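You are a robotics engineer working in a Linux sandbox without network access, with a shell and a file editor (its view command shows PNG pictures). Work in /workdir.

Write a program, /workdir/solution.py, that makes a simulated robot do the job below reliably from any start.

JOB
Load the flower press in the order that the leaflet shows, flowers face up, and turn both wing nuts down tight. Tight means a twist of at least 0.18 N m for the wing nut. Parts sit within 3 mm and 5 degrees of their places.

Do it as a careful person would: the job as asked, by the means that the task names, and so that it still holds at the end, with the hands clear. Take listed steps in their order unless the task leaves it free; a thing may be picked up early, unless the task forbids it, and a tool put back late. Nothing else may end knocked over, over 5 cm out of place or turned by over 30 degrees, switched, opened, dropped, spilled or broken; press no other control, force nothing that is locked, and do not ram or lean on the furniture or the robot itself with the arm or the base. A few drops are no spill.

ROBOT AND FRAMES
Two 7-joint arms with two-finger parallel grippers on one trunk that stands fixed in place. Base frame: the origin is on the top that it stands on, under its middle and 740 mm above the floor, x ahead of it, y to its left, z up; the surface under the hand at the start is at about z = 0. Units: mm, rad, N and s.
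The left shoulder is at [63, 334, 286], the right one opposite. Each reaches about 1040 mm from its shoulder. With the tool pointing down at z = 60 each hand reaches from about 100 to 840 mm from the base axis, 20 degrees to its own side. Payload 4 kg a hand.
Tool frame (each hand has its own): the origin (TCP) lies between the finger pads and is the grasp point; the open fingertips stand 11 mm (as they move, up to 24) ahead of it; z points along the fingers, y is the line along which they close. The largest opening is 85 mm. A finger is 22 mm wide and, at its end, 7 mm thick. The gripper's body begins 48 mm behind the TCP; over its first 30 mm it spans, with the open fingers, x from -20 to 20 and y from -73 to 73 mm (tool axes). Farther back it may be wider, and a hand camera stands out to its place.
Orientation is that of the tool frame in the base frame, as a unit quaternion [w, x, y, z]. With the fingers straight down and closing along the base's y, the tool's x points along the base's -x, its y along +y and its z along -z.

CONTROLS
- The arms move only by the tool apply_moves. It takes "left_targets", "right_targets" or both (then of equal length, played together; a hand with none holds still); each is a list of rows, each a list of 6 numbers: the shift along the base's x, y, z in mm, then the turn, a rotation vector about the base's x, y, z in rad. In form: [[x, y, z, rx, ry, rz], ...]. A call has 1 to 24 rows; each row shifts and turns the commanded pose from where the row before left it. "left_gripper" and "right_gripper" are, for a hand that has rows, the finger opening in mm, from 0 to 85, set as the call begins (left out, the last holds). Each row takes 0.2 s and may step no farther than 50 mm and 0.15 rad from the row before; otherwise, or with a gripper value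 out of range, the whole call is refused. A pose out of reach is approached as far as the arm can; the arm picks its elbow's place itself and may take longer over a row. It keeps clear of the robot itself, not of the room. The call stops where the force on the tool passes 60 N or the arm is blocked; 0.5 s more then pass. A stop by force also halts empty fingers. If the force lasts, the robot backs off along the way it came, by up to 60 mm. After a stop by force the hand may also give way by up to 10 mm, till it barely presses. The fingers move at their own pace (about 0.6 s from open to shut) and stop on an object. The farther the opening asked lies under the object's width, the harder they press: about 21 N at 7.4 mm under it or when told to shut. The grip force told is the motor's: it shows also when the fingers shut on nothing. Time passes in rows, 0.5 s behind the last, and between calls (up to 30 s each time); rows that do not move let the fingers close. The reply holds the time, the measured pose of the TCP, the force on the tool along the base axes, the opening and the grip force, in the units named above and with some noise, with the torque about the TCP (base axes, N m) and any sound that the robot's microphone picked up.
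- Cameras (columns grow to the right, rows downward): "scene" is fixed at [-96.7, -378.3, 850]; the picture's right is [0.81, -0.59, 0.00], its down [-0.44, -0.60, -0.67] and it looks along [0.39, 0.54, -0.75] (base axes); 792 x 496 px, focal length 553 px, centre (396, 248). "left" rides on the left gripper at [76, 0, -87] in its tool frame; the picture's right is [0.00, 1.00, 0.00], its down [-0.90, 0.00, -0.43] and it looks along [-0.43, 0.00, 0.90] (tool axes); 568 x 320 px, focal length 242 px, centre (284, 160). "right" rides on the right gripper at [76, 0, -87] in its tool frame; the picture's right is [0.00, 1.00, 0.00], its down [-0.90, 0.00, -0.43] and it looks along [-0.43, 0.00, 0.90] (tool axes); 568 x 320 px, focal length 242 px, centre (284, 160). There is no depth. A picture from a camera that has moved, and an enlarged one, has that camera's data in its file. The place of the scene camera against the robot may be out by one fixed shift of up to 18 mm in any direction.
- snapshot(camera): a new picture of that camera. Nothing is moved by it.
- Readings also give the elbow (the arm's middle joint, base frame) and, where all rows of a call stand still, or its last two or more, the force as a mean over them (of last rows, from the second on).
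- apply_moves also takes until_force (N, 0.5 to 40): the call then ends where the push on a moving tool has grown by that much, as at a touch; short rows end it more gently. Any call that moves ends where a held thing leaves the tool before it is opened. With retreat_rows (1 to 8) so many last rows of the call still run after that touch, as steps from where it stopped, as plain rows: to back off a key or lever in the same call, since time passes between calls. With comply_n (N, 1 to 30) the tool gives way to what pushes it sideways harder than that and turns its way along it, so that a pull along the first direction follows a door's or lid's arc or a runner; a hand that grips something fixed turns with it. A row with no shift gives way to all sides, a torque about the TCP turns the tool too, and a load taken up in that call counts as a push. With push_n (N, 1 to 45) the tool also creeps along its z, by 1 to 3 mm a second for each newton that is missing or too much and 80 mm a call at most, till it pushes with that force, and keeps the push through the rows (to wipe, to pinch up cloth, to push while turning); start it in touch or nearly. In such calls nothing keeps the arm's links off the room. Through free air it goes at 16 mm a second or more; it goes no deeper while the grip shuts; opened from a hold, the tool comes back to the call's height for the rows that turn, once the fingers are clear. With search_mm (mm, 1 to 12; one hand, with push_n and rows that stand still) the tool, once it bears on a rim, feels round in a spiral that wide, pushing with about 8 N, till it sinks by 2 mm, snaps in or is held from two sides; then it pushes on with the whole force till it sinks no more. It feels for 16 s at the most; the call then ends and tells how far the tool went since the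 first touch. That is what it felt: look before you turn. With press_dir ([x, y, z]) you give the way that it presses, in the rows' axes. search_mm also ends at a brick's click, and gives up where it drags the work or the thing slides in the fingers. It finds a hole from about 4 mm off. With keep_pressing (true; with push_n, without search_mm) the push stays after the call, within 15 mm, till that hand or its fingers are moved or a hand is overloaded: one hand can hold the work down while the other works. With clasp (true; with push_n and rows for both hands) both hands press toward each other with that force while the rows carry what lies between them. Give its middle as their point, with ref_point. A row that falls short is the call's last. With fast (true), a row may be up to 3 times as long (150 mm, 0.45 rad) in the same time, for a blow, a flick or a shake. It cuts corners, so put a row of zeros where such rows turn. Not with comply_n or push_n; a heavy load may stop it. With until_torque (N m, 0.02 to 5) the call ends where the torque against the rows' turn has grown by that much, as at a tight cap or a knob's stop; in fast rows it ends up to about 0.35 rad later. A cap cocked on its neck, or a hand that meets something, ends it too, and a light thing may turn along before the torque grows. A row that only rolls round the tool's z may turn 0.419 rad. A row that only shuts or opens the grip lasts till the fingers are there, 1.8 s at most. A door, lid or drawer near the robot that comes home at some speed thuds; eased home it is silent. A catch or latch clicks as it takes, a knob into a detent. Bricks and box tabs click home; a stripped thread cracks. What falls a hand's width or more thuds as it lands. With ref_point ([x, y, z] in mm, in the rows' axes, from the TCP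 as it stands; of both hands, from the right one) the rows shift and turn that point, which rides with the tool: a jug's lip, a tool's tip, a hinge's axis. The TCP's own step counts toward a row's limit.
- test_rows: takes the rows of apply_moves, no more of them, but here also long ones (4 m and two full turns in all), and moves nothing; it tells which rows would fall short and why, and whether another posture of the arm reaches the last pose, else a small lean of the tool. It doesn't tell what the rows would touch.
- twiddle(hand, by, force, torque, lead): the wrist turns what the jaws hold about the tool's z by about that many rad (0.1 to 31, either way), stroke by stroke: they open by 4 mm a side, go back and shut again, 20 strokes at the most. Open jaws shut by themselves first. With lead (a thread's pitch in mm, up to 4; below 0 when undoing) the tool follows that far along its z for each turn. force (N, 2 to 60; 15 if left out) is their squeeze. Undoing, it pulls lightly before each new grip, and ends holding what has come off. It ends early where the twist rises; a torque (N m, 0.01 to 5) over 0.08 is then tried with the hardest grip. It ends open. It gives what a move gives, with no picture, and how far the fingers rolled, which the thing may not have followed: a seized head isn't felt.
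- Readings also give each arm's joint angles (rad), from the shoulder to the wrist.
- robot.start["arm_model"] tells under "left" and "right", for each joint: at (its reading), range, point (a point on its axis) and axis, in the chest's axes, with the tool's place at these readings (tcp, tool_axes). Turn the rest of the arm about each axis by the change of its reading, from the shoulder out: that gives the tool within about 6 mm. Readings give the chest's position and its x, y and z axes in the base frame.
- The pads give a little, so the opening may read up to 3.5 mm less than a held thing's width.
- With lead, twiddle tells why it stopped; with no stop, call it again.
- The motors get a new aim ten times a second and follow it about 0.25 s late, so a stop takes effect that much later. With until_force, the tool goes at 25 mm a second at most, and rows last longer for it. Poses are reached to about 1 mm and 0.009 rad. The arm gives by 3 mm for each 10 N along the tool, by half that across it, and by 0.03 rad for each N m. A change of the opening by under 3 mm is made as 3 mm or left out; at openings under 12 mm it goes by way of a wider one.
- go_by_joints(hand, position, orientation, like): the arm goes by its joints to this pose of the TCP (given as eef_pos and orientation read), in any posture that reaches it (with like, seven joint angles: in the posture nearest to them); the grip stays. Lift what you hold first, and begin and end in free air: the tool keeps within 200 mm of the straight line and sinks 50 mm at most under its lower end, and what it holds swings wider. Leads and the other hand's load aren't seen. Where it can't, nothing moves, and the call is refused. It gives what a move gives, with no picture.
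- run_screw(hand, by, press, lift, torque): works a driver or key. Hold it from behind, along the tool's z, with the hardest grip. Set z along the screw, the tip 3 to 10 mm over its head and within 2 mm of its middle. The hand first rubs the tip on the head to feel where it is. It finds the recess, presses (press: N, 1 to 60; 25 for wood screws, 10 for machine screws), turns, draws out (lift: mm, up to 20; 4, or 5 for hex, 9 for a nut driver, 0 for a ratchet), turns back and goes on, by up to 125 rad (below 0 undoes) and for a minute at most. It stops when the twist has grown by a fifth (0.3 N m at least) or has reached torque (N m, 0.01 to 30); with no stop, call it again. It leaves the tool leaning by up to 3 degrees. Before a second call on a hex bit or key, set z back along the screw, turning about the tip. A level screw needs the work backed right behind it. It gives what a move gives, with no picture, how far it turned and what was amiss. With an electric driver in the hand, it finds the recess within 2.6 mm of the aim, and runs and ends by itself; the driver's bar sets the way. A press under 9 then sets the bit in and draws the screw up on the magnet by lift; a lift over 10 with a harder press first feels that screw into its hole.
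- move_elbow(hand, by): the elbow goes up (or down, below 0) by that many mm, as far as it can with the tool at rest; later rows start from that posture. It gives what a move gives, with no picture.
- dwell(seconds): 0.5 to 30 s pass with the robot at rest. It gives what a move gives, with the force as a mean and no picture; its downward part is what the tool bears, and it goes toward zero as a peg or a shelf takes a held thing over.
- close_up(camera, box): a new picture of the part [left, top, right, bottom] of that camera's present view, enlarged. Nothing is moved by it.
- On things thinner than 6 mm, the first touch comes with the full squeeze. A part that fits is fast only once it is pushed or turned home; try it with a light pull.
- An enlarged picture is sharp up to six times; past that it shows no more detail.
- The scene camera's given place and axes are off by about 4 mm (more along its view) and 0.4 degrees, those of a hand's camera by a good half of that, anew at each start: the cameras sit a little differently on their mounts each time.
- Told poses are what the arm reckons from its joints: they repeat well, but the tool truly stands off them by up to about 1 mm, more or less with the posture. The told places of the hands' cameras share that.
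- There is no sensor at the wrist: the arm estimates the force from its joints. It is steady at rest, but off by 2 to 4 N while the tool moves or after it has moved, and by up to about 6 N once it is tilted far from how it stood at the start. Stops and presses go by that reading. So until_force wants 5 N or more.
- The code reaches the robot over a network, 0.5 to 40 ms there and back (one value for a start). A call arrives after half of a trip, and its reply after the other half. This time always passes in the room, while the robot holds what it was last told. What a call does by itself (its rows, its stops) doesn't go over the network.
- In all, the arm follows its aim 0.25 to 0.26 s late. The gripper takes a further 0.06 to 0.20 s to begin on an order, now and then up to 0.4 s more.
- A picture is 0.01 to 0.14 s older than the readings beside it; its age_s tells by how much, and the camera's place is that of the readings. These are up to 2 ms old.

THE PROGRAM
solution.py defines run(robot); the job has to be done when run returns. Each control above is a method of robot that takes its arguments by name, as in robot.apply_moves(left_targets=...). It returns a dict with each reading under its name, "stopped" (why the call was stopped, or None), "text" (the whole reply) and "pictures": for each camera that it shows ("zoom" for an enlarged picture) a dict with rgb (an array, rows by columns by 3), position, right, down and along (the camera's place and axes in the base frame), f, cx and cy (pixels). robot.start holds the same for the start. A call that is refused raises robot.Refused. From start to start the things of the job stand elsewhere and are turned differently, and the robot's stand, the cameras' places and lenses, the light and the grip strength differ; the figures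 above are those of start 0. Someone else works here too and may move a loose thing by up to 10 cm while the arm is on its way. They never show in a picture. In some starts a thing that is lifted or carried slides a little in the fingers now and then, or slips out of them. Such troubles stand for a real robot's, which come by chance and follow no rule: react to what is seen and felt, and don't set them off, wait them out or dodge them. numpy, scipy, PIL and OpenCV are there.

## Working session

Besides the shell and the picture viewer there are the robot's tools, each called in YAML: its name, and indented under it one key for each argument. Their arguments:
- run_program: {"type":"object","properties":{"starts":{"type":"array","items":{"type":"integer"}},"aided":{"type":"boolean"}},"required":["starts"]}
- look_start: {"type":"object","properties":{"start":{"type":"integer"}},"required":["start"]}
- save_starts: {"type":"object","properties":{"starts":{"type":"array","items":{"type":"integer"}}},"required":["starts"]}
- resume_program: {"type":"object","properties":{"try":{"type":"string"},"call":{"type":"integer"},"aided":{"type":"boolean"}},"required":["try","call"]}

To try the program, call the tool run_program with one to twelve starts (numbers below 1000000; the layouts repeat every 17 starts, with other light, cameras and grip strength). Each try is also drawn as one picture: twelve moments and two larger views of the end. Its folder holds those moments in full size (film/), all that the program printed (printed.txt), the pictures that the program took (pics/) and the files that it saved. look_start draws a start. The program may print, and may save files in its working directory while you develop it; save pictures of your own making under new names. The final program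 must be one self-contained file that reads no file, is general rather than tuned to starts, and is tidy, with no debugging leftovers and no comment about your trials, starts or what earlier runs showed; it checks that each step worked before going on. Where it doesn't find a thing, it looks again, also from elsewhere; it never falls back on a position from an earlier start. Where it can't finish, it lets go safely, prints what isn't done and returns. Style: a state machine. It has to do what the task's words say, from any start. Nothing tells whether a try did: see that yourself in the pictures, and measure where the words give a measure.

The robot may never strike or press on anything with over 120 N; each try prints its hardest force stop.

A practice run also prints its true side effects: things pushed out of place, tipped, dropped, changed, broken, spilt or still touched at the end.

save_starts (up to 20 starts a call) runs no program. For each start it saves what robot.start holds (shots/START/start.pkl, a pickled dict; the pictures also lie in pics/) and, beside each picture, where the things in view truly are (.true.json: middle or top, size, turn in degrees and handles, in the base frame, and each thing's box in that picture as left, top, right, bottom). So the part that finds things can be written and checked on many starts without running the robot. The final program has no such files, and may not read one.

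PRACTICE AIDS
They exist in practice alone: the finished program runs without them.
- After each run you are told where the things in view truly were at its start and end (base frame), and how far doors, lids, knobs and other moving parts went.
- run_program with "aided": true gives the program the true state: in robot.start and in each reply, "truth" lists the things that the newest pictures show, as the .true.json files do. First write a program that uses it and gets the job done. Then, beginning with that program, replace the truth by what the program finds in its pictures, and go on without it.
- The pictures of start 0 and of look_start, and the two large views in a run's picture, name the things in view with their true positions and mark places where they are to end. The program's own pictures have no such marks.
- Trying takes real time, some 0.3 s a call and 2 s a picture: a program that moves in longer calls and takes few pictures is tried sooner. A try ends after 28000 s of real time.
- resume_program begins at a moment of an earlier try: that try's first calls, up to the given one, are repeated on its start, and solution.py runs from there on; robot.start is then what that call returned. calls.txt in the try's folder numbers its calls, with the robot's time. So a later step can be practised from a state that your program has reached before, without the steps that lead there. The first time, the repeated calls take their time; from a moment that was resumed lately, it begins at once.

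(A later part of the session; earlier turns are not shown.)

```bash
cd /workdir; cat dev/p3_kit.py dev/p6_grips.py dev/p7_bench.py
```

```text
# ---------------------------------------------------------------------------------------------
# The kit. A part's frame lies in the middle of its underside, with x along its length.
# ---------------------------------------------------------------------------------------------

@dataclass(frozen=True)
class Kind:
    name: str
    length: float
    width: float
    height: float
    hole: float = 0.0
    colour: str = ""
    marks: str = ""
    spots: tuple = ()

    @property
    def half(self):
        return np.array([self.length, self.width, self.height]) / 2


BASE = Kind("press base", 204, 80, 16, 0, "orange")
VENT = Kind("vent card", 190, 54, 4, 5.5, "pale")
VIOLET = Kind("violet blotter", 190, 54, 4, 5.5, "pale", "violet", (-44, 0, 44))
FELT = Kind("felt pad", 190, 54, 4, 5.5, "green")
DAISY = Kind("daisy blotter", 190, 54, 4, 5.5, "pink", "pale", (-44, 0, 44))
BOARD = Kind("top board", 204, 58, 12, 5.0, "orange", "pale", (-41, 41))
NUT = Kind("wing nut", 39, 14.8, 9.5, 4.0, "gold")
WING_FACES = Kind("nut's wings", 39, 3.3, 8.5)
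WING_TIPS = Kind("toppled wing nut", 6, 39, 3.3)
KNOB = Kind("knob", 28, 28, 34)

LAYERS = (VENT, VIOLET, FELT, DAISY, VENT, BOARD)
ENDS = (-1, 1)
POST_X, POST_RADIUS, POST_TOP = 80.0, 4.0, 59.0
STACK_TOP = BASE.height + sum(kind.height for kind in LAYERS)
REST_HEIGHT, LEVEL = 12.0, 0.07
NUT_FLAT, TOPPLED = np.pi / 8, 2.0
NUT_MIDDLE, OVER_HUB, WING_TIP = 7.0, 12.7, 15.5
THREAD_PITCH, THREAD_START = 1.25, 55.4


@dataclass(eq=False)
class Thing:
    kind: Kind
    pose: np.ndarray
    face_up: bool = True
    likeness: float = 1.0

    @property
    def place(self):
        return self.pose[:3, 3]

    @property
    def on_rest(self):
        return self.kind in LAYERS and tilt(self.pose) < LEVEL and abs(self.place[2] - REST_HEIGHT) < 2.5

    @property
    def backed(self):
        """Whether it lies flat on something that leaves the fingertips no room below it."""
        return tilt(self.pose) < LEVEL and not self.on_rest

    def solid(self, margin=0.0):
        """The corners of the thing's box."""
        corners = grid(*[(-half - margin, half + margin) for half in self.kind.half])
        return apply(self.pose, corners + (0, 0, self.kind.height / 2))

    def distance(self, points):
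        """From points to the thing's box."""
        inside = apply(inverse(self.pose), points) - (0, 0, self.kind.height / 2)
        return np.linalg.norm(np.maximum(np.abs(inside) - self.kind.half, 0), axis=-1)


def same(thing, other):
    """Whether two sightings are of one thing."""
    way = np.r_[thing.place[:2] - other.place[:2], 0]
    near = np.linalg.norm(way) < 28 if thing.kind is NUT else other.distance(other.place + way) < 20
    return near and thing.kind.colour == other.kind.colour


# The leaflet's frame lies in the middle of its lower edge, x to the reader's right, y away from them.
LEAFLET_WIDTH, LEAFLET_HEIGHT, LEAFLET_SLOPE = 420.0, 297.0, 1.1


def on_leaflet(across, up, depth=(0,)):
    """Points of the sheet, in the leaflet's frame."""
    return apply(turn(LEAFLET_SLOPE, 0, 0), grid(across, up, depth))


def leaflet_balls(pose):
    points = on_leaflet(np.linspace(-195, 195, 12), np.linspace(12, LEAFLET_HEIGHT - 12, 9), (-8,))
    return np.c_[apply(pose, points), np.full(len(points), 26.0)]


def leaflet_solid(pose):
    sheet = on_leaflet((-LEAFLET_WIDTH / 2 - 8, LEAFLET_WIDTH / 2 + 8), (0, LEAFLET_HEIGHT))
    return apply(pose, np.vstack([sheet, sheet * (1, 1.4, 0)]))


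# ---------------------------------------------------------------------------------------------
# Choosing a hand, a grip and places to look from
# ---------------------------------------------------------------------------------------------

# How high a thing's underside is carried, to pass over the posts and the knob.
CARRY_HEIGHT = 88.0

# How high the fingertips stand over a gripped thing's underside.
NUT_TIPS, BACKED_TIPS, CARD_TIPS = 5.0, -1.2, -4.8

# Openings of the fingers that pass a nut's wings, and that pass its hub but not its flange.
WINGS_CLEAR, HUB_CLEAR = 47.0, 18.3

# How high the TCP stands over a nut's underside when the fingertips bear on its flange.
ON_FLANGE = 25.5


def part_of(thing, kind):
    """A thing itself, an upright nut's wings, or a toppled nut's wing tips with x the way that its top points."""
    pose = thing.pose
    if kind is WING_FACES:
        return Thing(kind, raised(pose, OVER_HUB))
    if kind is WING_TIPS:
        return Thing(kind, flat_pose(*apply(pose, (0, 0, WING_TIP))[:2], max(pose[2, 3] - 11, 0.0),
                                     np.arctan2(pose[1, 2], pose[0, 2])))
    return thing


@dataclass(frozen=True)
class Grip:
    arm: Arm
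    part: Kind
    along: float
    yaw: float
    lean: float
    opening: float

    @property
    def makeshift(self):
        """Whether it only serves to carry a nut to a better place."""
        return self.part is WING_FACES or self.part is WING_TIPS and bool(self.yaw or self.lean)

    def hold(self, thing):
        """The tool's pose in the gripped part's frame, with the fingertips at most brushing the table."""
        thing, kind = part_of(thing, self.part), self.part
        lowest = NUT_TIPS if kind is NUT else BACKED_TIPS if kind is BOARD or thing.backed else CARD_TIPS
        hold = (tool_pose(self.along, 0, lowest + FINGER_HALF_WIDTH * np.sin(self.lean), self.yaw, self.lean)
                @ shift(0, 0, -fingertip(kind.width)))
        tips = apply(thing.pose @ hold, finger_outline(kind.width))
        return raised(hold, max(0.0, BACKED_TIPS - tips[:, 2].min()))

    def pose(self, thing, above=0.0):
        return part_of(thing, self.part).pose @ raised(self.hold(thing), above)


def finger_outline(opening):
    """Points round both fingers, the tips' first."""
    return np.array([(x, side * (opening / 2 + y), fingertip(opening) - height)
                     for height, thickness in ((0, 7), (8, 9), (16, 13), (30, 19), (45, 25)) for side in (-1, 1)
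                     for y in (0, thickness) for x in (-FINGER_HALF_WIDTH, 0, FINGER_HALF_WIDTH)])


def load_balls(kind, hold):
    """Small balls round the edge of a held thing, in the tool frame."""
    points = apply(inverse(hold), border(kind, 0, kind.height / 2))
    return np.c_[points, np.full(len(points), 3.0)]


def easiest(arm, places, hold, kind):
    """Of the poses that a held thing may be given, the one that the arm reaches best, as (strain, pose)."""
    load = load_balls(kind, hold)
    return min(((arm.strain(place @ hold, kind.width + 14, load), place) for place in places), key=first)


def easiest_stroke(arm, post):
    """The yaw at which a clockwise half turn on a post is best begun, as (strain, yaw)."""
    yaws = np.arange(24) * np.pi / 12
    poses = [tool_pose(post[0], post[1], post[2] + 18, yaw) for yaw in yaws]
    strains = np.array([arm.strain(pose, WINGS_CLEAR) for pose in poses])
    last_joint = np.array([arm.posture(pose)[0][6] for pose in poses])
    strains += 10 * (np.abs(last_joint - np.roll(last_joint, 1)) > np.pi)
    strokes = np.array([np.roll(strains, back) for back in range(-1, 13)])
    return min(zip(strokes.max(axis=0) + 0.2 * strokes.mean(axis=0), yaws))


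def clutter(views, points):
    """The share of some points under which even the clearest picture shows more than the bare mat."""
    labels = [view.colours_at(points) for view in views]
    return min([np.mean(seen > LABEL["mat"]) for seen in labels if np.all(seen != UNSEEN)], default=0.0)


def possible_grips(arms, thing):
    """A nut is best taken by its hub, and anything else across its width."""
    part = thing.kind if thing.kind is not NUT else WING_FACES if thing.face_up else WING_TIPS
    hub = itertools.product(arms, [NUT] * (part is WING_FACES), (0,), (-NUT_FLAT, np.pi - NUT_FLAT), (0,), (40, 32, 26))
    across = itertools.product(arms, [part], [x for x in (0, -12, 12, -24, 24) if abs(x) < part.length / 3],
                               (0, np.pi), (0, 0.2, 0.35, 0.5, 0.65), part.width + np.array([14, 9, 5]))
    return itertools.starmap(Grip, itertools.chain(hub, across))


def choose_grip(arms, thing, obstacles, goal_strain, views=(), failed=()):
    """The grip that is easiest at the thing and at its goal and leaves the fingers room, as (cost, grip)."""
    best = np.inf, None
    for grip in possible_grips(arms, thing):
        thin_and_backed = grip.part.height < 5 and part_of(thing, grip.part).backed
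        cost = (4.0 if thin_and_backed else 0.8) * grip.lean + abs(grip.along) / 50 + 1.5 * grip.makeshift
        cost += 0.4 * (grip.along * np.cos(grip.yaw) < -5 - 100 * grip.lean ** 2)
        cost += max(0, grip.part.width + 14 - grip.opening) / 25
        cost += np.linalg.norm(thing.place - grip.arm.shoulder) / 1500
        cost += sum(0.6 * (other.makeshift == grip.makeshift) for other in failed)
        cost += sum(0.4 * (other.along == grip.along) + 0.2 * (other.opening == grip.opening)
                    for other in failed if other.arm is grip.arm)
        if cost >= best[0]:
            continue
        pose = grip.pose(thing)
        cost += 0.1 * abs(wrap(heading(pose) - heading(grip.arm.pose)))
        fingers = apply(pose, finger_outline(grip.opening))
        room = min([other.distance(fingers).min() for other in obstacles], default=np.inf)
        cost += max(0.0, 4 - room) ** 2 / (4 if thing.kind is NUT else 8) + 2 * clutter(views, fingers[:12])
        cost += grip.arm.strain(pose, grip.opening)
        if cost < best[0]:
            cost += 0.3 * grip.arm.strain(raised(pose, 120), grip.opening) + goal_strain(grip)
        if cost < best[0]:
            best = cost, grip
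    return best


def turned_over(thing):
    """The same layer, described with its other face up."""
    return Thing(thing.kind, thing.pose @ shift(0, 0, thing.kind.height) @ DOWN)


def way_out(thing, obstacles):
    """The sideways shift that takes a card downhill, or else to where it has most room."""
    def room(way):
        edges = apply(thing.pose, grid(np.linspace(-80, 80, 9), (-27, 27), (0,))) + way
        return min(np.mean(np.minimum(other.distance(edges), 15)) for other in obstacles) - 5 * way[2]

    return max((side * 40 * thing.pose[:3, 1] for side in ENDS), key=room) * (1, 1, 0)


def viewpoints(arm, pose, ahead, aside):
    """Two easy poses a good way apart, if possible one to each side of this one; the nearer comes first."""
    axes, pairs = turn(0, 0, heading(pose)), []
    both_sides = (-aside, aside), (aside - 10, aside + 45), (10 - aside, -45 - aside)
    for sides, up, back in itertools.product(both_sides, (0, 50), (0, 30, 60, 90)):
        poses = [shift(*apply(axes, (ahead - back, side, up))) @ pose for side in sides]
        cost = 0.8 * bool(sum(sides)) + up / 100 + back / 120
        pairs.append((cost + sum(arm.strain(each, arm.opening) for each in poses), poses))
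    return sorted(min(pairs, key=first)[1], key=arm.error)


def hover_pose(arm, point):
    """An easy pose of the tool at a point, not far from its present yaw."""
    poses = [tool_pose(*point, yaw, lean) for yaw in np.arange(12) * np.pi / 6 for lean in (0.0, 0.3)]
    return min(poses, key=lambda pose: arm.strain(pose) + 0.1 * np.linalg.norm(difference(pose, arm.pose)[3:]))


# ---------------------------------------------------------------------------------------------
# What is known about the table
# ---------------------------------------------------------------------------------------------

MOVED = 20.0


class Bench:
    """The press, what it holds so far, and the loose things as they were last seen."""

    def __init__(self, rig):
        self.rig = rig
        self.leaflet, self.leaflet_likeness = None, 0.25
        self.press, self.press_known, self.home = None, False, None
        self.layers = 0
        self.nuts = {}
        self.loose = []
        self.spare_vent = np.zeros(3)
        self.bare = np.zeros(table_points(0).shape[:2], np.uint8)

    @property
    def top(self):
        return LAYERS[self.layers - 1] if self.layers else BASE

    @property
    def height(self):
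        return BASE.height + sum(kind.height for kind in LAYERS[:self.layers])

    @property
    def wanted(self):
        return (LAYERS + (NUT,))[self.layers]

    @property
    def seat(self):
        """Where the next layer belongs."""
        return raised(self.press, self.height)

    @property
    def top_layer(self):
        return Thing(self.top, raised(self.seat, -self.top.height))

    @property
    def free_ends(self):
        return [end for end in ENDS if end not in self.nuts]

    def post(self, end):
        """The middle of a post's top."""
        return apply(self.press, (end * POST_X, 0, POST_TOP))

    def block(self, length, width, height, x=0.0):
        return Thing(Kind("block", length, width, height), self.press @ shift(x, 0, 0))

    def obstacles(self, thing):
        """What the fingers must not meet when they take this thing."""
        others = [other for other in self.loose if other.likeness > 0.6 and not same(other, thing)]
        knobs = [Thing(KNOB, other.pose) for other in others if other.kind is BOARD]
        posts = [self.block(40, 40, 72, end * POST_X) if end in self.nuts else self.block(8, 8, POST_TOP, end * POST_X)
                 for end in ENDS]
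        knobs += [Thing(KNOB, self.top_layer.pose)] * (self.top is BOARD)
        return others + knobs + posts + [Thing(BASE, self.press), self.block(BASE.length, BOARD.width, self.height)]

    def candidates(self):
        """The loose things that may be the next part. A violet blotter on its face looks like a vent card."""
        things = [thing for thing in self.loose if thing.kind is self.wanted]
        plain = [thing for thing in self.loose if thing.kind is VENT and thing.likeness > 0.6]
        if self.wanted is VIOLET and len(plain) > 1 and not any(thing.likeness > 0.6 for thing in things):
            plain.sort(key=lambda thing: np.linalg.norm(thing.place - self.spare_vent))
            things += [Thing(VIOLET, thing.pose, False, thing.likeness if rank else 0.4)
                       for rank, thing in enumerate(plain)]
        return [thing for thing in things if thing.likeness > 0.6 and self.in_press(thing)] or things

    def in_press(self, thing):
        """Whether a rough sighting may be of a layer on the stack."""
        if self.press is None or thing.kind is NUT:
            return False
        offset = inverse(self.press) @ aligned(thing.pose, self.press)
        return abs(offset[0, 3]) < 60 and abs(offset[1, 3]) < 38 and abs(heading(offset)) < 0.25

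    def post_under(self, nut):
        """The end whose post a nut sits on, or None."""
        return next((end for end in ENDS if np.all(np.abs(self.post(end) - nut.place) < (7, 7, 16))), None)

    def note_room(self, views):
        """Find the walls and the leaflet, which the arms have to keep off."""
        self.rig.mat_corner[1] = min(self.rig.mat_corner[1], find_mat_edge(views))
        score, pose = find_leaflet(views)
        log('leaflet', score, pose is not None and pose[:2, 3])  #DBG
        if score > min(self.leaflet_likeness, 0.7):
            self.leaflet, self.leaflet_likeness, self.rig.furniture = pose, score, leaflet_balls(pose)

    def clean(self, view):
        """A picture less the leaflet, whose drawings look like the parts."""
        return view if self.leaflet is None else view.without(leaflet_solid(self.leaflet))

    def sight_press(self, views, least):
        """The press's rough pose, if some picture shows it well enough."""
        matches = [(find_press(self.clean(view), self.top, self.height), view) for view in views]
        (score, pose), _ = max(matches, key=lambda match: match[0][0] * match[1].trust)
        if score < least:
            return None
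        return pose if self.press is None else aligned(pose, self.press)

    def off_press(self, pose):
        """How far the posts of a press at this pose are from where they are known to be."""
        return max(np.linalg.norm(apply(pose, (end * POST_X, 0, POST_TOP)) - self.post(end)) for end in ENDS)

    def fit_base(self, views, guess, spread, reach):
        """Measure the press by those edges of its base that the cards leave in sight."""
        if self.layers:
            stack = [Thing(VENT, raised(guess, height)).solid(1.0) for height in (BASE.height, self.height - 4)]
            views = [view.without(np.vstack(stack)) for view in views]
        return fit_edges(views, outline_of(BASE), guess, spread, reach)

    def fit_press(self, views, guess):
        if self.top is BOARD:
            return fit_shape(views, PRESS_SHAPE, [guess], (2, 2, 0, 0, 0, 0.02))
        fit = self.fit_base(views, guess, ON_TABLE, 8.0)
        if self.off_press(fit.pose) < 3:
            return self.fit_base(views, self.press, UNMOVED, 3.0)
        return self.fit_base(views, flat_pose(*fit.pose[:2, 3], 0, heading(fit.pose)), ON_TABLE, 4.0)

    def press_gone(self, views):
        """Whether a hand's camera shows bare mat where the press was."""
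        points = apply(self.press, border(BASE, -8, BASE.height))
        return any(np.sum(view.colours_at(points) == LABEL["mat"]) > 3 for view in views if view.arm)

    def measure_press(self, views):
        """Measure the press where it was, or else where it now seems to be. Tells whether it has stayed."""
        fit, gone = self.fit_press(views, self.press), self.press_gone(views)
        seen = self.sight_press(views, 0.6) if gone or fit.support < 0.85 else None
        if seen is not None and (gone or self.off_press(seen) < 3 * MOVED):
            fit = max(fit, self.fit_press(views, seen), key=lambda each: each.support + 0.05 * (each is fit))
        log('press', fit.support, fit.doubt, fit.pose[:3, 3], np.degrees(heading(fit.pose)), seen is not None and self.off_press(seen), gone)  #DBG
        if gone and not fit.sound and seen is None:
            self.press_known = False
            raise Trouble("the press is not where it was")
        pose = fit.pose if fit.sound else seen if gone else self.press
        stayed, self.press = self.off_press(pose) < MOVED, pose
        return stayed

    def is_loose(self, thing):
        """False for what is not needed any more, lies off the mat, or is only a sight of the press."""
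        if thing.kind not in LAYERS[self.layers:] + (NUT,) or not self.rig.on_mat(thing.place):
            return False
        return thing.kind is self.wanted or not self.in_press(thing)

    def sight_nuts(self, view):
        """The wing nuts on the table and, once the top board is on, those that lie on it."""
        if self.top is not BOARD:
            return find_nuts(view)
        stack = self.block(BOARD.length, BOARD.width, POST_TOP + NUT_MIDDLE)
        on_top = [nut for nut in find_nuts(view, STACK_TOP + 4) if stack.distance(nut.place) < 8]
        return on_top + find_nuts(view.without(stack.solid()))

    def note(self, views):
        """Bring the press and the loose things up to date with some pictures."""
        if not self.press_known or self.press_gone(views):
            seen = self.sight_press(views, 0.75)
            log('sight press', self.press_known, seen is not None and seen[:3, 3])  #DBG
            if seen is not None:
                self.press, self.press_known = seen, True
        posts = [self.block(44, 44, 80, end * POST_X).solid() for end in self.nuts]
        views = [self.clean(view).without(*posts) for view in views]
        things = [thing for thing in self.loose if not any(view.covers(thing) for view in views)]
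        for view in views:
            labels = view.colours_at(table_points(0))
            self.bare[labels != UNSEEN] = labels[labels != UNSEEN] <= LABEL["mat"]
            for thing in find_layers(view) + self.sight_nuts(view):
                thing.likeness *= view.trust
                things.append(thing)
        self.loose = []
        for thing in sorted(filter(self.is_loose, things), key=lambda thing: -thing.likeness):
            if not any(same(thing, other) for other in self.loose):
                self.loose.append(thing)
        kinds = [thing.kind for thing in self.loose]
        if VIOLET in kinds and VENT in kinds:
            self.spare_vent = self.loose[kinds.index(VENT)].place

    def forget(self, thing):
        self.loose = [other for other in self.loose if not same(other, thing)]

    def free_spot(self, arm, pose):
        """A pose of the tool, given near the origin, moved along the table to where hand and load have room."""
        points = table_points(0)
        room = cv2.distanceTransform(self.bare * self.rig.on_mat(points), cv2.DIST_L2, 3) * RASTER
        balls = arm.hand(pose, FULL_OPENING, arm.load)
        balls, spots = balls[balls[:, 2] - balls[:, 3] < 50], []
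        for (x, y, _), yaw in itertools.product(points[::4, ::4][room[::4, ::4] > 30], 2 * HALF_TURN[::2]):
            spot = flat_pose(x, y, 0, yaw)
            cells = np.int32((apply(spot, balls[:, :3]) - points[0, 0]) @ MAT_AXES[:3, 1::-1] / RASTER + 0.5)
            least = np.min(room[tuple(np.clip(cells, 0, np.subtract(room.shape, 1)).T)] - balls[:, 3])
            near = min(np.linalg.norm(each.shoulder[:2] - (x, y)) for each in self.rig.arms.values())
            cramped = max(0, 20 - least) / 10 + max(0, 160 - x) / 80 + max(0, 300 - near) / 60
            spots.append((cramped + arm.error(spot @ pose) / 800, spot @ pose))
        if not spots:
            raise Trouble("there is no free place on the table")
        spots = sorted(((cost + arm.strain(spot), spot) for cost, spot in sorted(spots, key=first)[:2000]), key=first)
        return min(spots[:20], key=lambda spot: spot[0] + arm.route(raised(spot[1], CARRY_HEIGHT))[0])[1]

    def better_place(self):
        """Where the closed press should be slid, or None: to give a hand room at a post, and in the end back."""
        def cost(step):
            strain = min(easiest_stroke(arm, self.post(end) + step)[0] for arm in arms for end in self.free_ends)
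            room = np.min(Thing(BASE, shift(*step) @ self.press).distance(others[:, :3]) - others[:, 3])
            return strain + np.linalg.norm(step) / 80 + max(0.0, 12 - room) / 6 * step.any()

        if not self.free_ends:
            stray = difference(aligned(self.press, self.home), self.home)
            return aligned(self.home, self.press) if np.linalg.norm(stray[:2]) > 30 or abs(stray[5]) > 0.3 else None
        arms = self.rig.arms.values()
        others = np.vstack([MAST, self.rig.furniture, *(arm.column for arm in arms),
                            *((*nut.place, NUT.length / 2) for nut in self.loose if nut.likeness > 0.6)])
        if (present := cost(np.zeros(3))) < 1.2:
            return None
        step = min(grid(*[range(-60, 61, 20)] * 2, (0,)), key=cost)
        return shift(*step) @ self.press if cost(step) < present - 0.5 else None

    def seated(self, thing):
        """Whether a layer lies on the stack face up. Off a post it would be far more askew than this."""
        miss = difference(aligned(thing.pose, self.press), self.seat)
        return thing.face_up and np.all(np.abs(miss) < (11, 11, 9, 0.1, 0.1, 0.1))

    def left_to_do(self):
        steps = [f"the {kind.name} is not in the press" for kind in LAYERS[self.layers:]]
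        return steps + ["a wing nut is not tight"] * (len(ENDS) - sum(self.nuts.values()))
```

```bash
cd /workdir; sed -n 1,330p dev/p8_job.py
```

```text
# ---------------------------------------------------------------------------------------------
# The job
# ---------------------------------------------------------------------------------------------

LOOKOUTS = [(x, y, 230.0) for y in (-300, -40, 220, 460) for x in (200, 420)]
PROBES = ((0, 0), (2, 0), (-2, 0), (0, 1.6), (0, -1.6))
DRAG_OPENING, DRAG_PUSH, SLIDING_FORCE = 14.0, 14.0, 15.0
HANDOVER, HANDOVER_GAP = (400.0, 0.0, 350.0), 30.0
RIGHTING_LEAN = 1.25
MOST_VISITS, MOST_STROKES = 12, 24

# A nut is turned under a push that holds the press on the mat up to well over the twist asked for.
START_PUSH, HOLDING_PUSH = 12.0, 30.0
COARSE_STEP, FINE_STEP = 0.4, 0.12
SOME_TWIST, AMPLE_TWIST = 0.12, 0.32
PRESS_FOLLOWS = 0.06


class Job:
    """The state machine: each state is a method that does one step, checks it and returns the next state."""

    def __init__(self, robot):
        self.rig = Rig(robot)
        self.bench = Bench(self.rig)
        self.arm = self.rig.arms["left"]
        self.thing = None
        self.grip = None
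        self.hold = None
        self.views = []
        self.failed = []
        self.end = None
        self.nut_height = None
        self.stroke_yaw = None
        self.strokes = 0
        self.twists = collections.defaultdict(list)
        self.lookouts = itertools.cycle(LOOKOUTS)

    def run(self):
        state, visits = self.begin, collections.Counter()
        while state:
            step = self.bench.layers, tuple(self.bench.nuts.items()), self.strokes, state.__name__
            visits[step] += 1
            if visits[step] > MOST_VISITS * (2 if state in (self.choose, self.look_around, self.examine) else 1):
                print(f"Giving up: '{state.__name__}' keeps failing.")
                break
            log('STATE', state.__name__)  #DBG
            try:
                state = state()
            except (Trouble, self.rig.robot.Refused) as trouble:
                print(f"Setback: {trouble}")
                state = self.recover
        self.leave()

    # Helpers

    def use(self, arm):
        """Make an arm the working one, with the other out of its way."""
        self.arm = arm
        arm.other.withdraw()
        return arm

    def look(self, thing=None):
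        """A picture by the working hand; an enlarged one, if it is of a nut."""
        if thing is not None and thing.kind is NUT:
            return look_closely(self.arm, apply(thing.pose, (0, 0, NUT_MIDDLE)), 64)
        return look(self.rig, self.arm)

    def measure(self, views):
        """Measure the chosen thing where it lies."""
        thing, kind = self.thing, self.thing.kind
        if kind is NUT:
            fit = settle_nut(views, measure_nut(views, apply(thing.pose, (0, 0, NUT_MIDDLE))))
            thing.face_up = tilt(fit.pose) < 0.9
            # Before the press's wood the brass shows only faintly.
            fit.support += 0.15 * (fit.pose[2, 3] > BASE.height)
        else:
            fit = settle_layer(views, kind, measure_layer(views, thing))
            share = face_shown(views, kind, fit.pose)
            thing.face_up = share > 0.5
            fit.support *= not 0.2 < share < 0.65
        log('measure', kind.name, fit.support, fit.doubt, fit.pose[:3, 3], np.degrees([heading(fit.pose), tilt(fit.pose)]), thing.face_up)  #DBG
        if not fit.sound:
            raise Trouble(f"the {kind.name} is not where it seemed to be")
        thing.pose = fit.pose

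    def failed_at(self, thing):
        """The grips that have not worked on a thing where it lies now."""
        return [grip for place, grip in self.failed if np.linalg.norm((place - thing.place)[:2]) < 25]

    def plan_grip(self, thing, arms, views=()):
        """The best grip on a thing, as (cost, grip, thing)."""
        bench, failed = self.bench, self.failed_at(thing)
        strokes = {arm: self.plan_stroke(arm)[0] if thing.kind is NUT else 0.0 for arm in arms}

        def goal_strain(grip):
            if thing.kind in LAYERS and thing.face_up:
                return easiest(grip.arm, either_way(bench.seat), grip.hold(thing), thing.kind)[0]
            return strokes[grip.arm] if grip.part is NUT else min(strokes.values())

        cost, grip = choose_grip(arms, thing, bench.obstacles(thing), goal_strain, views, failed)
        return cost + 3 * (1 - thing.likeness) + 0.4 * len(failed), grip, thing

    def plan_stroke(self, arm, ends=None):
        """The post on which this arm turns a nut best, as (strain, yaw, end)."""
        return min((*easiest_stroke(arm, self.bench.post(end)), end) for end in ends or self.bench.free_ends)

    def close_on(self, arm, kind):
        """Grip a thing. At a nut the fingers first feel down to its flange, so that they hold all of its hub."""
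        if kind is NUT:
            arm.set_fingers(HUB_CLEAR)
            z0 = arm.pose[2, 3]  #DBG
            arm.feel_down_to(raised(arm.pose, -9), pace=2.0)
            log('flange', z0, arm.pose[2, 3], arm.opening, arm.read('wrist_force'))  #DBG
        if not -3.5 < arm.set_fingers(0) - kind.width < 1.8:
            raise Trouble(f"the fingers did not close on the {kind.name} as they should")

    def take(self):
        """Lower the open fingers round the chosen thing, or a part of it, then grip and lift it."""
        arm, thing, grip = self.arm, self.thing, self.grip
        arm.reach(grip.pose(thing, 22), within=1.0)
        missing = arm.feel_down_to(grip.pose(thing))
        if missing > 2.5 and thing.kind in LAYERS:
            # Spreading the fingers nudges a close neighbour aside.
            arm.set_fingers(min(grip.opening + 20, FULL_OPENING))
            arm.set_fingers(grip.opening)
            log('spread', missing)  #DBG
            missing = arm.feel_down_to(grip.pose(thing))
        log('down', missing, arm.error(grip.pose(thing)))  #DBG
        if missing > {NUT: 2.0, WING_TIPS: 2.0}.get(grip.part, 6.0):
            raise Trouble(f"a finger meets something beside the {thing.kind.name}")
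        self.close_on(arm, grip.part)
        log('closed', arm.opening)  #DBG
        self.set_hold(inverse(thing.pose) @ arm.pose)
        self.bench.forget(thing)
        arm.reach(raised(arm.pose, CARRY_HEIGHT - thing.solid()[:, 2].min()), pace=20.0)

    def carried(self):
        """The held thing, where it is now."""
        return Thing(self.thing.kind, self.arm.pose @ inverse(self.hold))

    def set_hold(self, hold):
        self.hold = hold
        self.arm.load = np.zeros((0, 4)) if hold is None else load_balls(self.thing.kind, hold)

    def check_hold(self, view):
        """Measure anew how the held thing lies in the fingers. Returns how far it has slid."""
        held = self.carried()
        if self.arm.opening < held.kind.width - 5:
            raise Trouble(f"the {held.kind.name} has left the fingers")
        if held.kind is NUT:
            fit = fit_shape([view], NUT_SHAPE, [held.pose], (1, 0.5, 0, 0, 0, 0.03))
            log('nut hold', fit.support, inverse(self.arm.pose) @ fit.pose[:, 3])  #DBG
            if fit.support < 0.72:
                # Before wood the brass shows too faintly; the opening alone tells that the hub is held.
                return 0.0
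        else:
            fit = measure_layer([view], held, IN_HAND)
        slip = nudge(difference(inverse(held.pose) @ fit.pose, np.eye(4)))
        if fit.doubt > 0.33 and abs(slip[0, 3]) < 3.5:
            # With only the far end in sight, the place along the length is better known from the pick.
            slip[0, 3] = 0.0
        slide = np.abs(Thing(held.kind, slip).solid() - Thing(held.kind, np.eye(4)).solid()).max()
        log('hold', fit.support, fit.doubt, slide, difference(inverse(held.pose) @ fit.pose, np.eye(4)))  #DBG
        if fit.support < 0.6:
            raise Trouble(f"the {held.kind.name} does not lie well in the fingers")
        self.set_hold(inverse(slip) @ self.hold)
        return slide

    def let_go(self):
        self.arm.set_fingers(max(self.arm.opening + 13, WINGS_CLEAR))
        self.set_hold(None)

    def resting_hold(self):
        """The tool's pose that lays the held thing on the origin. A toppled nut is tipped onto its flange."""
        if self.grip.part is self.thing.kind:
            return self.hold
        pose = tool_pose(0, 0, 0, 0, self.grip.lean if self.grip.makeshift else RIGHTING_LEAN)
        rim = apply(pose @ inverse(self.hold), drum(10.5, 0))
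        return shift(*-rim[rim[:, 2].argmin()]) @ pose

    def note_nut(self, end):
        """A nut is, or is about to be, on a post. It may have caught the thread, so it must not be lifted."""
        self.set_hold(None)
        self.bench.nuts[end] = False
        self.end, self.nut_height, self.strokes = end, THREAD_START, 0
        self.twists.clear()

    def tool_at_nut(self, place, yaw):
        return tool_pose(*place[:2], self.nut_height + NUT_TIPS + fingertip(NUT.width), yaw)

    # States: getting to know the table

    def begin(self):
        pictures = self.rig.robot.start["pictures"]
        self.bench.note_room([View(pictures[name], self.rig, self.rig.arms.get(name)) for name in pictures])
        for arm in self.rig.arms.values():
            arm.rise_to(FREE_HEIGHT + 30)
        return self.survey

    def survey(self):
        for arm in (self.arm, self.arm.other):
            arm.withdraw()
        views = [look(self.rig, arm) for arm in (None, *self.rig.arms.values())]
        self.bench.note_room(views)
        self.bench.note(views)
        log('survey', self.bench.press is not None and self.bench.press[:3, 3], *[(t.kind.name[:4], t.place[:2].round().tolist(), round(float(t.likeness), 2), bool(t.face_up)) for t in self.bench.loose])  #DBG
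        return self.choose

    def look_around(self):
        """Something is missing: look from the next of several places over the table."""
        point = next(self.lookouts)
        arm = self.use(min(self.rig.arms.values(), key=lambda arm: arm.strain(hover_pose(arm, point))))
        arm.travel(hover_pose(arm, point), FULL_OPENING, ROUGHLY)
        self.bench.note([look(self.rig), self.look()])
        return self.choose

    def calibrate(self):
        """Find how a hand's camera sits on its mount, from views all round the empty base."""
        bench = self.bench
        arm = self.use(next(arm for arm in (self.arm, self.arm.other) if not arm.calibrated))
        poses = [tool_pose(*bench.press[:2, 3], 165, heading(bench.press) + eighth * np.pi / 4) for eighth in range(8)]
        poses = sorted(poses, key=arm.strain)[:max(3, sum(arm.strain(pose) < 0.6 for pose in poses))]
        if arm.strain(poses[-1]) < 1.5:
            poses.sort(key=lambda pose: arm.posture(pose)[0][6] * -np.sign(arm.read("joint angles")[6]))
            views = []
            for index in np.unique(np.linspace(0, len(poses) - 1, 4).round().astype(int)):
                arm.travel(poses[index], FULL_OPENING, ROUGHLY)
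                views.append(self.look())
            seen = bench.sight_press(views[-1:], 0.6)
            fit = fit_edges(views, outline_of(BASE), bench.press if seen is None else seen, ON_TABLE, calibrate=True)
            log('calibrate', arm.side, len(views), fit.support, fit.doubt, fit.pose[:3, 3], difference(fit.mount, CAMERA_MOUNT) * [1, 1, 1, 1e3, 1e3, 1e3])  #DBG
            if not fit.sound:
                bench.press_known = False
                raise Trouble("the pictures of the base do not agree")
            arm.mount, bench.press = fit.mount, fit.pose
        arm.calibrated = True
        return self.choose

    def choose(self):
        """Decide what comes next, and with which hand."""
        bench, arms = self.bench, self.rig.arms.values()
        if not bench.press_known:
            return self.look_around
        if not all(arm.calibrated for arm in arms):
            return self.calibrate
        if not all(bench.nuts.values()):
            return self.return_to_nut
        if bench.top is BOARD and bench.better_place() is not None:
            return self.slide_press
        if not bench.left_to_do():
            return None
        if not bench.candidates():
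            return self.look_around
        cost, self.grip, self.thing = min((self.plan_grip(thing, arms) for thing in bench.candidates()), key=first)
        log('choose', self.thing.kind.name, self.thing.place, self.thing.face_up, cost, self.grip.arm.side, self.grip.part.name, self.grip.along, self.grip.yaw, self.grip.lean, self.grip.opening)  #DBG
        return self.examine

    # States: taking a part

    def examine(self):
        """Look at the chosen thing from near by, since it may have been moved."""
        arm, bench = self.use(self.grip.arm), self.bench
        self.failed.append((self.thing.place, self.grip))
        arm.travel(raised(self.grip.pose(self.thing), 150), self.grip.opening, ROUGHLY)
        bench.forget(self.thing)
        bench.note([self.look()])
        there = [thing for thing in bench.candidates() if same(thing, self.thing)]
        if not there:
            return self.choose if bench.candidates() else self.survey
        self.thing, self.views = there[0], []
        for viewpoint in viewpoints(arm, raised(self.grip.pose(self.thing), 100), 0, 45):
            arm.travel(viewpoint, within=ROUGHLY)
            self.views.append(self.look(self.thing))
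        self.measure(self.views)
        self.failed.pop()
        thing, tries = self.thing, len(self.failed_at(self.thing))
        if thing.kind is NUT and (end := bench.post_under(thing)):
            if end not in bench.nuts:
                self.note_nut(end)
            return self.survey
        if thing.kind in LAYERS and bench.seated(thing):
            return self.count_layer
        if thing.kind in LAYERS and bench.layers and bench.seated(Thing(thing.kind, thing.pose)):
            raise Trouble("that is only the card on top of the stack")
        toppled = thing.kind is NUT and not thing.face_up
        cost, self.grip, _ = self.plan_grip(thing, [arm] + [arm.other] * toppled, self.views)
        log('grip', cost, self.grip.arm.side, self.grip.part.name, self.grip.along, self.grip.yaw, self.grip.lean, self.grip.opening)  #DBG
        if thing.kind in (NUT, BOARD):
            return self.pick if self.grip.part is thing.kind else self.move_nut
        askew = abs(thing.pose[2, 1]) > 0.17
        return self.drag if (tries % 6 < 5 if askew else tries % 3 == 2) else self.pick

    def pick(self):
        arm, thing, grip = self.arm, self.thing, self.grip
        self.failed.append((thing.place, grip))
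        arm.travel(raised(grip.pose(thing), 100), grip.opening)
        arm.reach(grip.pose(thing, 42))
        self.measure(self.views + [self.look(thing)])
        self.take()
        self.check_hold(self.look(self.carried()))
        self.failed.pop()
        if thing.kind is NUT:
            return self.bring_nut
        return self.bring_layer if thing.face_up else self.turn_over

    # States: putting right what has slipped or fallen

    def recover(self):
        """After a setback, empty the hand gently and take a new look at everything."""
        arm = self.arm
        if self.hold is not None and arm.opening > 2:
            return self.put_back
        self.set_hold(None)
        if arm.read("grip_force") > 5:
            arm.ease_off()
            self.let_go()
        return self.survey

    def put_back(self):
        """Lay the held thing on the rest that it came from, or else on a free part of the table."""
        arm = self.use(self.arm)
        arm.rise_to(CARRY_HEIGHT + 25)
        self.failed.append((self.thing.place, self.grip))
        strain, place = easiest(arm, either_way(self.thing.pose), self.hold, self.thing.kind)
        at_home = self.thing.on_rest and strain < 1.5
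        pose = place @ self.hold if at_home else self.bench.free_spot(arm, self.resting_hold())
        log('spot', pose[:3, 3], heading(pose), arm.strain(pose))  #DBG
        arm.travel(raised(pose, CARRY_HEIGHT))
```

```bash
cd /workdir; sed -n 330,620p dev/p8_job.py
```

```text
        arm.travel(raised(pose, CARRY_HEIGHT))
        arm.feel_down_to(raised(pose, -1))
        self.let_go()
        return self.survey

    def drag(self):
        """Slide a card that leans on something, or is hemmed in, with the fingertips on its face."""
        arm, thing = self.arm, self.thing
        self.failed.append((thing.place, self.grip))
        middle = apply(thing.pose, (0, np.clip(40 * thing.pose[2, 1], -8, 8), thing.kind.height))
        pose = tool_pose(*middle + (0, 0, fingertip(DRAG_OPENING)), heading(self.grip.pose(thing)))
        arm.travel(raised(pose, 100), DRAG_OPENING)
        arm.reach(raised(pose, 20))
        arm.feel_down_to(raised(pose, -4))
        way = way_out(thing, self.bench.obstacles(thing))
        descent = -0.6 * way @ thing.pose[:3, 2] / thing.pose[2, 2]
        arm.command([STILL] * 3 + split(np.r_[way + (0, 0, descent), 0, 0, 0], 2.0), push_n=DRAG_PUSH)
        log('drag', way, arm.pose[:3, 3] - pose[:3, 3], arm.read('wrist_force'))  #DBG
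        arm.rise_to(120)
        thing.pose = flat_pose(*thing.place + way, heading(thing.pose))
        return self.examine

    def turn_over(self):
        """A layer lies face down: hold it upright between the hands, and take it from its other side."""
        giver, taker, kind = self.arm, self.arm.other, self.thing.kind
        toward = np.sign(taker.shoulder[1]) * np.pi / 2
        giver.travel(raised(giver.pose, 100), within=ROUGHLY)
        giver.travel(tool_pose(*HANDOVER, toward, np.pi / 2))
        self.check_hold(self.look())
        layer = turned_over(self.carried())
        layer.pose = max(either_way(layer.pose), key=lambda way: way[2, 0])
        held_at = apply(inverse(layer.pose), giver.pose[:3, 3])[0]
        grip = Grip(taker, kind, held_at + HANDOVER_GAP * (1 if held_at < 6 else -1), 0, 0, kind.width + 20)
        taker.travel(grip.pose(layer, 70), grip.opening)
        taker.reach(grip.pose(layer, -3), pace=10.0, within=1.5)
        log('handover', held_at, taker.error(grip.pose(layer, -3)))  #DBG
        self.close_on(taker, kind)
        self.let_go()
        self.arm, self.thing, self.grip = taker, layer, grip
        self.set_hold(inverse(layer.pose) @ taker.pose)
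        giver.reach(giver.pose @ shift(0, 0, -70), pace=20.0)
        self.use(taker)
        self.check_hold(self.look())
        strain, _ = easiest(taker, either_way(self.bench.seat), self.hold, kind)
        return self.bring_layer if strain < 1.5 else self.put_back

    def move_nut(self):
        """A nut is hemmed in or lies on its side: take it by its wings, to stand it on a free place."""
        arm, grip = self.use(self.grip.arm), self.grip
        self.failed.append((self.thing.place, grip))
        arm.travel(raised(grip.pose(self.thing), 100), grip.opening)
        self.take()
        return self.put_back

    # States: a layer

    def bring_layer(self):
        """Carry the layer to the press, and measure both in the same pictures."""
        arm, bench, kind, views = self.arm, self.bench, self.thing.kind, []
        _, above = easiest(arm, either_way(raised(bench.press, CARRY_HEIGHT + 8)), self.hold, kind)
        camera_ahead = abs((self.hold @ arm.mount)[0, 3])
        for viewpoint in viewpoints(arm, above @ self.hold, BASE.length / 2 - camera_ahead, 110):
            arm.travel(viewpoint, within=ROUGHLY)
            view = self.look()
            self.check_hold(view)
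            if not face_shown([view], kind, self.carried().pose):
                raise Trouble(f"the {kind.name} does not show its face")
            views.append(view.without(self.carried().solid(1.5)))
        return self.thread_layer if bench.measure_press(views) else self.bring_layer

    def thread_layer(self):
        """Lower the layer onto both posts; where it rests on one, try again a little to the side."""
        arm = self.arm
        press = aligned(self.bench.press, self.carried().pose)
        arm.travel(raised(press, CARRY_HEIGHT) @ self.hold)
        arm.reach(raised(press, POST_TOP + 9) @ self.hold, pace=10.0)
        self.check_hold(self.look())
        for probe in PROBES:
            place = press @ shift(*probe, 0)
            arm.reach(raised(place, POST_TOP + 5) @ self.hold, pace=10.0, within=0.5)
            missing = arm.feel_down_to(raised(place, POST_TOP - 10) @ self.hold)
            log('in', probe, missing, difference(inverse(place) @ self.carried().pose, np.eye(4)) * [1, 1, 1, 80, 80, 80], arm.read('wrist_force'))  #DBG
            if max(missing, self.check_hold(self.look())) < 5:
                return self.lower_layer
            arm.reach(raised(arm.pose, 18 - missing), pace=10.0)
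        arm.reach(raised(arm.pose, 30), pace=15.0)
        return self.check_press

    def check_press(self):
        """The layer does not go on, so the free hand takes a clear look at the press."""
        helper = self.arm.other
        self.arm.withdraw()
        helper.travel(hover_pose(helper, apply(self.bench.press, (0, 0, 165))), FULL_OPENING, ROUGHLY)
        self.bench.measure_press([look(self.rig, helper)])
        helper.withdraw()
        return self.bring_layer

    def lower_layer(self):
        arm, layer = self.arm, self.carried()
        tips = apply(self.hold, finger_outline(layer.kind.width))[:, 2].min()
        pose = raised(arm.pose, self.bench.height + max(-tips, 0) + 0.5 - layer.place[2])
        if arm.feel_down_to(pose) > 3:
            arm.feel_down_to(pose)
        log('seat', arm.pose[2, 3] - pose[2, 3], tips, arm.read('wrist_force'))  #DBG
        self.let_go()
        return self.inspect_layer

    def inspect_layer(self):
        arm, bench, kind = self.arm, self.bench, self.thing.kind
        arm.reach(raised(arm.pose, 110), pace=25.0)
        view = self.look()
        with contextlib.suppress(Trouble):
            bench.measure_press([view.without(Thing(kind, bench.seat).solid(3))])
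        fit = fit_edges([view], outline_of(kind), bench.seat, ON_POSTS, 4.0)
        layer = Thing(kind, fit.pose, face_shown([view], kind, fit.pose) > 0.65)
        log('inspect', fit.support, layer.face_up, difference(fit.pose, bench.seat))  #DBG
        if fit.support < 0.5 or not bench.seated(layer):
            raise Trouble(f"the {kind.name} does not lie in its place")
        return self.count_layer

    def count_layer(self):
        print(f"The {self.thing.kind.name} is in the press.")
        self.bench.forget(self.thing)
        self.bench.layers += 1
        self.bench.home = self.bench.press
        self.failed.clear()
        return self.choose

    # States: a wing nut

    def slide_press(self):
        """Slide the press over the mat by its top board."""
        bench, goal = self.bench, self.bench.better_place()
        board, way = bench.top_layer, goal @ inverse(bench.press)
        cost, grip = choose_grip(self.rig.arms.values(), board, bench.obstacles(board),
                                 lambda each: each.arm.strain(way @ each.pose(board)))
        log('slide', cost, grip.arm.side, grip.along, grip.lean, goal[:3, 3] - bench.press[:3, 3])  #DBG
        arm = self.use(grip.arm)
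        arm.travel(grip.pose(board, 100), grip.opening)
        if bench.measure_press([self.look()]):
            arm.reach(grip.pose(bench.top_layer, 30), within=2.0)
            if arm.feel_down_to(grip.pose(bench.top_layer)) > 6:
                raise Trouble("a finger meets something beside the top board")
            self.close_on(arm, BOARD)
            grasp = inverse(bench.press) @ arm.pose
            arm.line(goal @ grasp, pace=5.0, until_force=SLIDING_FORCE)
            press = arm.pose @ inverse(grasp)
            bench.press = flat_pose(*press[:2, 3], 0, heading(press))
            self.let_go()
            arm.reach(raised(arm.pose, 100), pace=25.0)
            bench.measure_press([self.look()])
        return self.choose

    def bring_nut(self):
        """Carry the nut to a free post, measure the post's top, and set the nut on it."""
        arm, bench = self.arm, self.bench
        _, self.stroke_yaw, self.end = self.plan_stroke(arm)
        log('stroke plan', _, self.stroke_yaw, self.end)  #DBG
        axes = turn(0, 0, self.stroke_yaw - heading(self.hold))
        arm.travel(shift(*bench.post(self.end) + (0, 0, 60)) @ axes @ self.hold)
        if not bench.measure_press([self.look().without(self.carried().solid(5))]):
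            return self.bring_nut
        post, views = bench.post(self.end), []
        for viewpoint in viewpoints(arm, shift(*post + (0, 0, 25)) @ axes @ self.hold, -25, 28):
            arm.reach(viewpoint, within=ROUGHLY)
            views.append(look_closely(arm, post, 40).without(self.carried().solid(4)))
        fit = fit_shape(views, POST_SHAPE, [shift(*post + step) for step in grid((-3, 0, 3), (-3, 0, 3), (0,))],
                        (1, 1, 1, 0, 0, 0))
        log('post', fit.support, fit.pose[:3, 3], fit.pose[:3, 3] - post)  #DBG
        if fit.support < 0.75:
            raise Trouble("the post is not where it was")
        self.check_hold(self.look(self.carried()))
        arm.reach(shift(*fit.pose[:2, 3], POST_TOP + 9) @ axes @ self.hold, within=0.5)
        return self.set_nut

    def set_nut(self):
        """Lower the nut onto the post, and feel round for it if it does not sink."""
        arm, hold = self.arm, self.hold
        if arm.opening < NUT.width - 5:
            raise Trouble("the wing nut has slid in the fingers")
        self.note_nut(self.end)
        arm.feel_down_to(raised(arm.pose, THREAD_START + hold[2, 3] - arm.pose[2, 3]))
        log('nut down', (arm.pose @ inverse(hold))[:3, 3], arm.read('wrist_force'))  #DBG
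        for search in ({}, {"search_mm": 3.0}):
            if arm.pose[2, 3] - hold[2, 3] > THREAD_START + 1.6 and arm.opening > NUT.width - 5:
                arm.command([STILL] * 4, push_n=START_PUSH, **search)
                log('searched', search, (arm.pose @ inverse(hold))[:3, 3])  #DBG
        if abs(arm.pose[2, 3] - hold[2, 3] - THREAD_START) > 2.2 or arm.opening < NUT.width - 5:
            raise Trouble("the wing nut may not be on its post")
        return self.turn_nut

    def turn_nut(self):
        """One clockwise stroke. The nut is tight once the twist has grown amply, or takes the press along."""
        arm, bench, twists = self.arm, self.bench, self.twists[self.arm]
        push = HOLDING_PUSH if self.strokes else START_PUSH
        arm.check(arm.command([STILL] * 4, push_n=push, keep_pressing=True))
        bench.measure_press([self.look()])
        resting_yaw, tight = heading(bench.press), False
        low = self.strokes > 10 or self.nut_height < STACK_TOP + 1.8
        remaining = np.pi + wrap(heading(arm.pose) - self.stroke_yaw)
        n0 = len(twists)  #DBG
        while remaining > 0.03 and not tight:
            step = min(remaining, FINE_STEP if low else COARSE_STEP)
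            arm.roll(-step, push)
            remaining -= step
            twists.append(arm.read("moment")[2])
            growth = np.mean(twists[-3:]) - np.median(twists)
            low = low or twists[-1] - np.median(twists) > AMPLE_TWIST
            if low and (growth > SOME_TWIST or len(twists) < 12 or remaining <= 0.03):
                bench.measure_press([self.look()])
                tight = growth > AMPLE_TWIST or wrap(resting_yaw - heading(bench.press)) > PRESS_FOLLOWS
        log('stroke', self.strokes, np.array(twists[n0:]), 'turned', wrap(resting_yaw - heading(bench.press)), 'F', arm.read('wrist_force'), arm.opening, arm.pose[:3, 3], 'base', np.median(twists), 'h', self.nut_height)  #DBG
        self.nut_height -= 0.4 * THREAD_PITCH
        self.strokes += 1
        place = arm.pose[:2, 3]
        arm.ease_off()
        arm.set_fingers(WINGS_CLEAR)
        arm.reach(self.tool_at_nut(place, heading(arm.pose)), within=2.5)
        if tight or self.strokes == MOST_STROKES:
            return self.count_nut if tight and self.nut_height < STACK_TOP + 2.5 else self.abandon_nut
        return self.regrip_nut

    def regrip_nut(self):
        """Roll back with open fingers; the nut, seen from both sides, is then taken by its hub."""
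        arm = self.arm
        nut = Thing(NUT, shift(*arm.pose[:2, 3], self.nut_height))
        views = [self.look(nut)]
        for _ in range(2):
            arm.roll(np.pi / 2)
            arm.raise_elbow()
        views.append(self.look(nut))
        fit = fit_shape(views, NUT_SHAPE, [nut.pose @ turn(0, 0, yaw) for yaw in HALF_TURN], (1, 1, 1, 0, 0, 0.06))
        log('regrip', self.strokes, fit.support, fit.pose[:3, 3], difference(fit.pose, nut.pose)[:3])  #DBG
        if fit.support < 0.65:
            if self.strokes < 2:
                del self.bench.nuts[self.end]
            raise Trouble("no wing nut is seen on the post")
        yaw = self.stroke_yaw + wrap(heading(fit.pose) - NUT_FLAT - self.stroke_yaw + 1.2, np.pi) - 1.2
        pose = self.tool_at_nut(fit.pose[:2, 3], yaw)
        arm.reach(raised(pose, max(arm.pose[2, 3] - pose[2, 3], 0)), opening=WINGS_CLEAR)
        arm.reach(pose, pace=8.0, within=0.7)
        self.close_on(arm, NUT)
        self.nut_height = min(self.nut_height, arm.pose[2, 3] - ON_FLANGE)
        return self.turn_nut

    def return_to_nut(self):
        """After a setback, go back to the nut that is on its post but not tight."""
        bench = self.bench
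        plans = [(self.plan_stroke(arm, [self.end]), arm) for arm in self.rig.arms.values()]
        (_, self.stroke_yaw, _), arm = min(plans, key=lambda plan: plan[0][0] - 0.5 * bool(self.twists[plan[1]]))
        self.use(arm).travel(tool_pose(*bench.post(self.end) + (0, 0, 100), self.stroke_yaw - np.pi), WINGS_CLEAR)
        if not bench.measure_press([self.look()]):
            return self.return_to_nut
        arm.reach(tool_pose(*bench.post(self.end) + (0, 0, 55), self.stroke_yaw - np.pi))
        return self.regrip_nut

    def count_nut(self):
        self.arm.reach(raised(self.arm.pose, 45), pace=15.0)
        print("A wing nut is tight.")
        self.bench.nuts[self.end] = True
        self.failed.clear()
        return self.choose

    def abandon_nut(self):
        print("Giving up: a wing nut does not come down tight on the top board.")
        return None

    # The end

    def leave(self):
        """Set down what is held, take the hands away, and tell what is not done."""
        for arm in (self.arm, self.arm.other):
            with contextlib.suppress(Trouble, self.rig.robot.Refused):
                if len(arm.load):
                    arm.feel_down_to(raised(arm.pose, -self.carried().solid()[:, 2].min()))
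                    self.let_go()
                elif arm.read("grip_force") > 5:
                    arm.ease_off()
                    arm.set_fingers(FULL_OPENING)
                arm.withdraw()
        left = self.bench.left_to_do()
        print("Not done: " + "; ".join(left) + "." if left else "The press is loaded and both wing nuts are tight.")


def run(robot):
    Job(robot).run()
```

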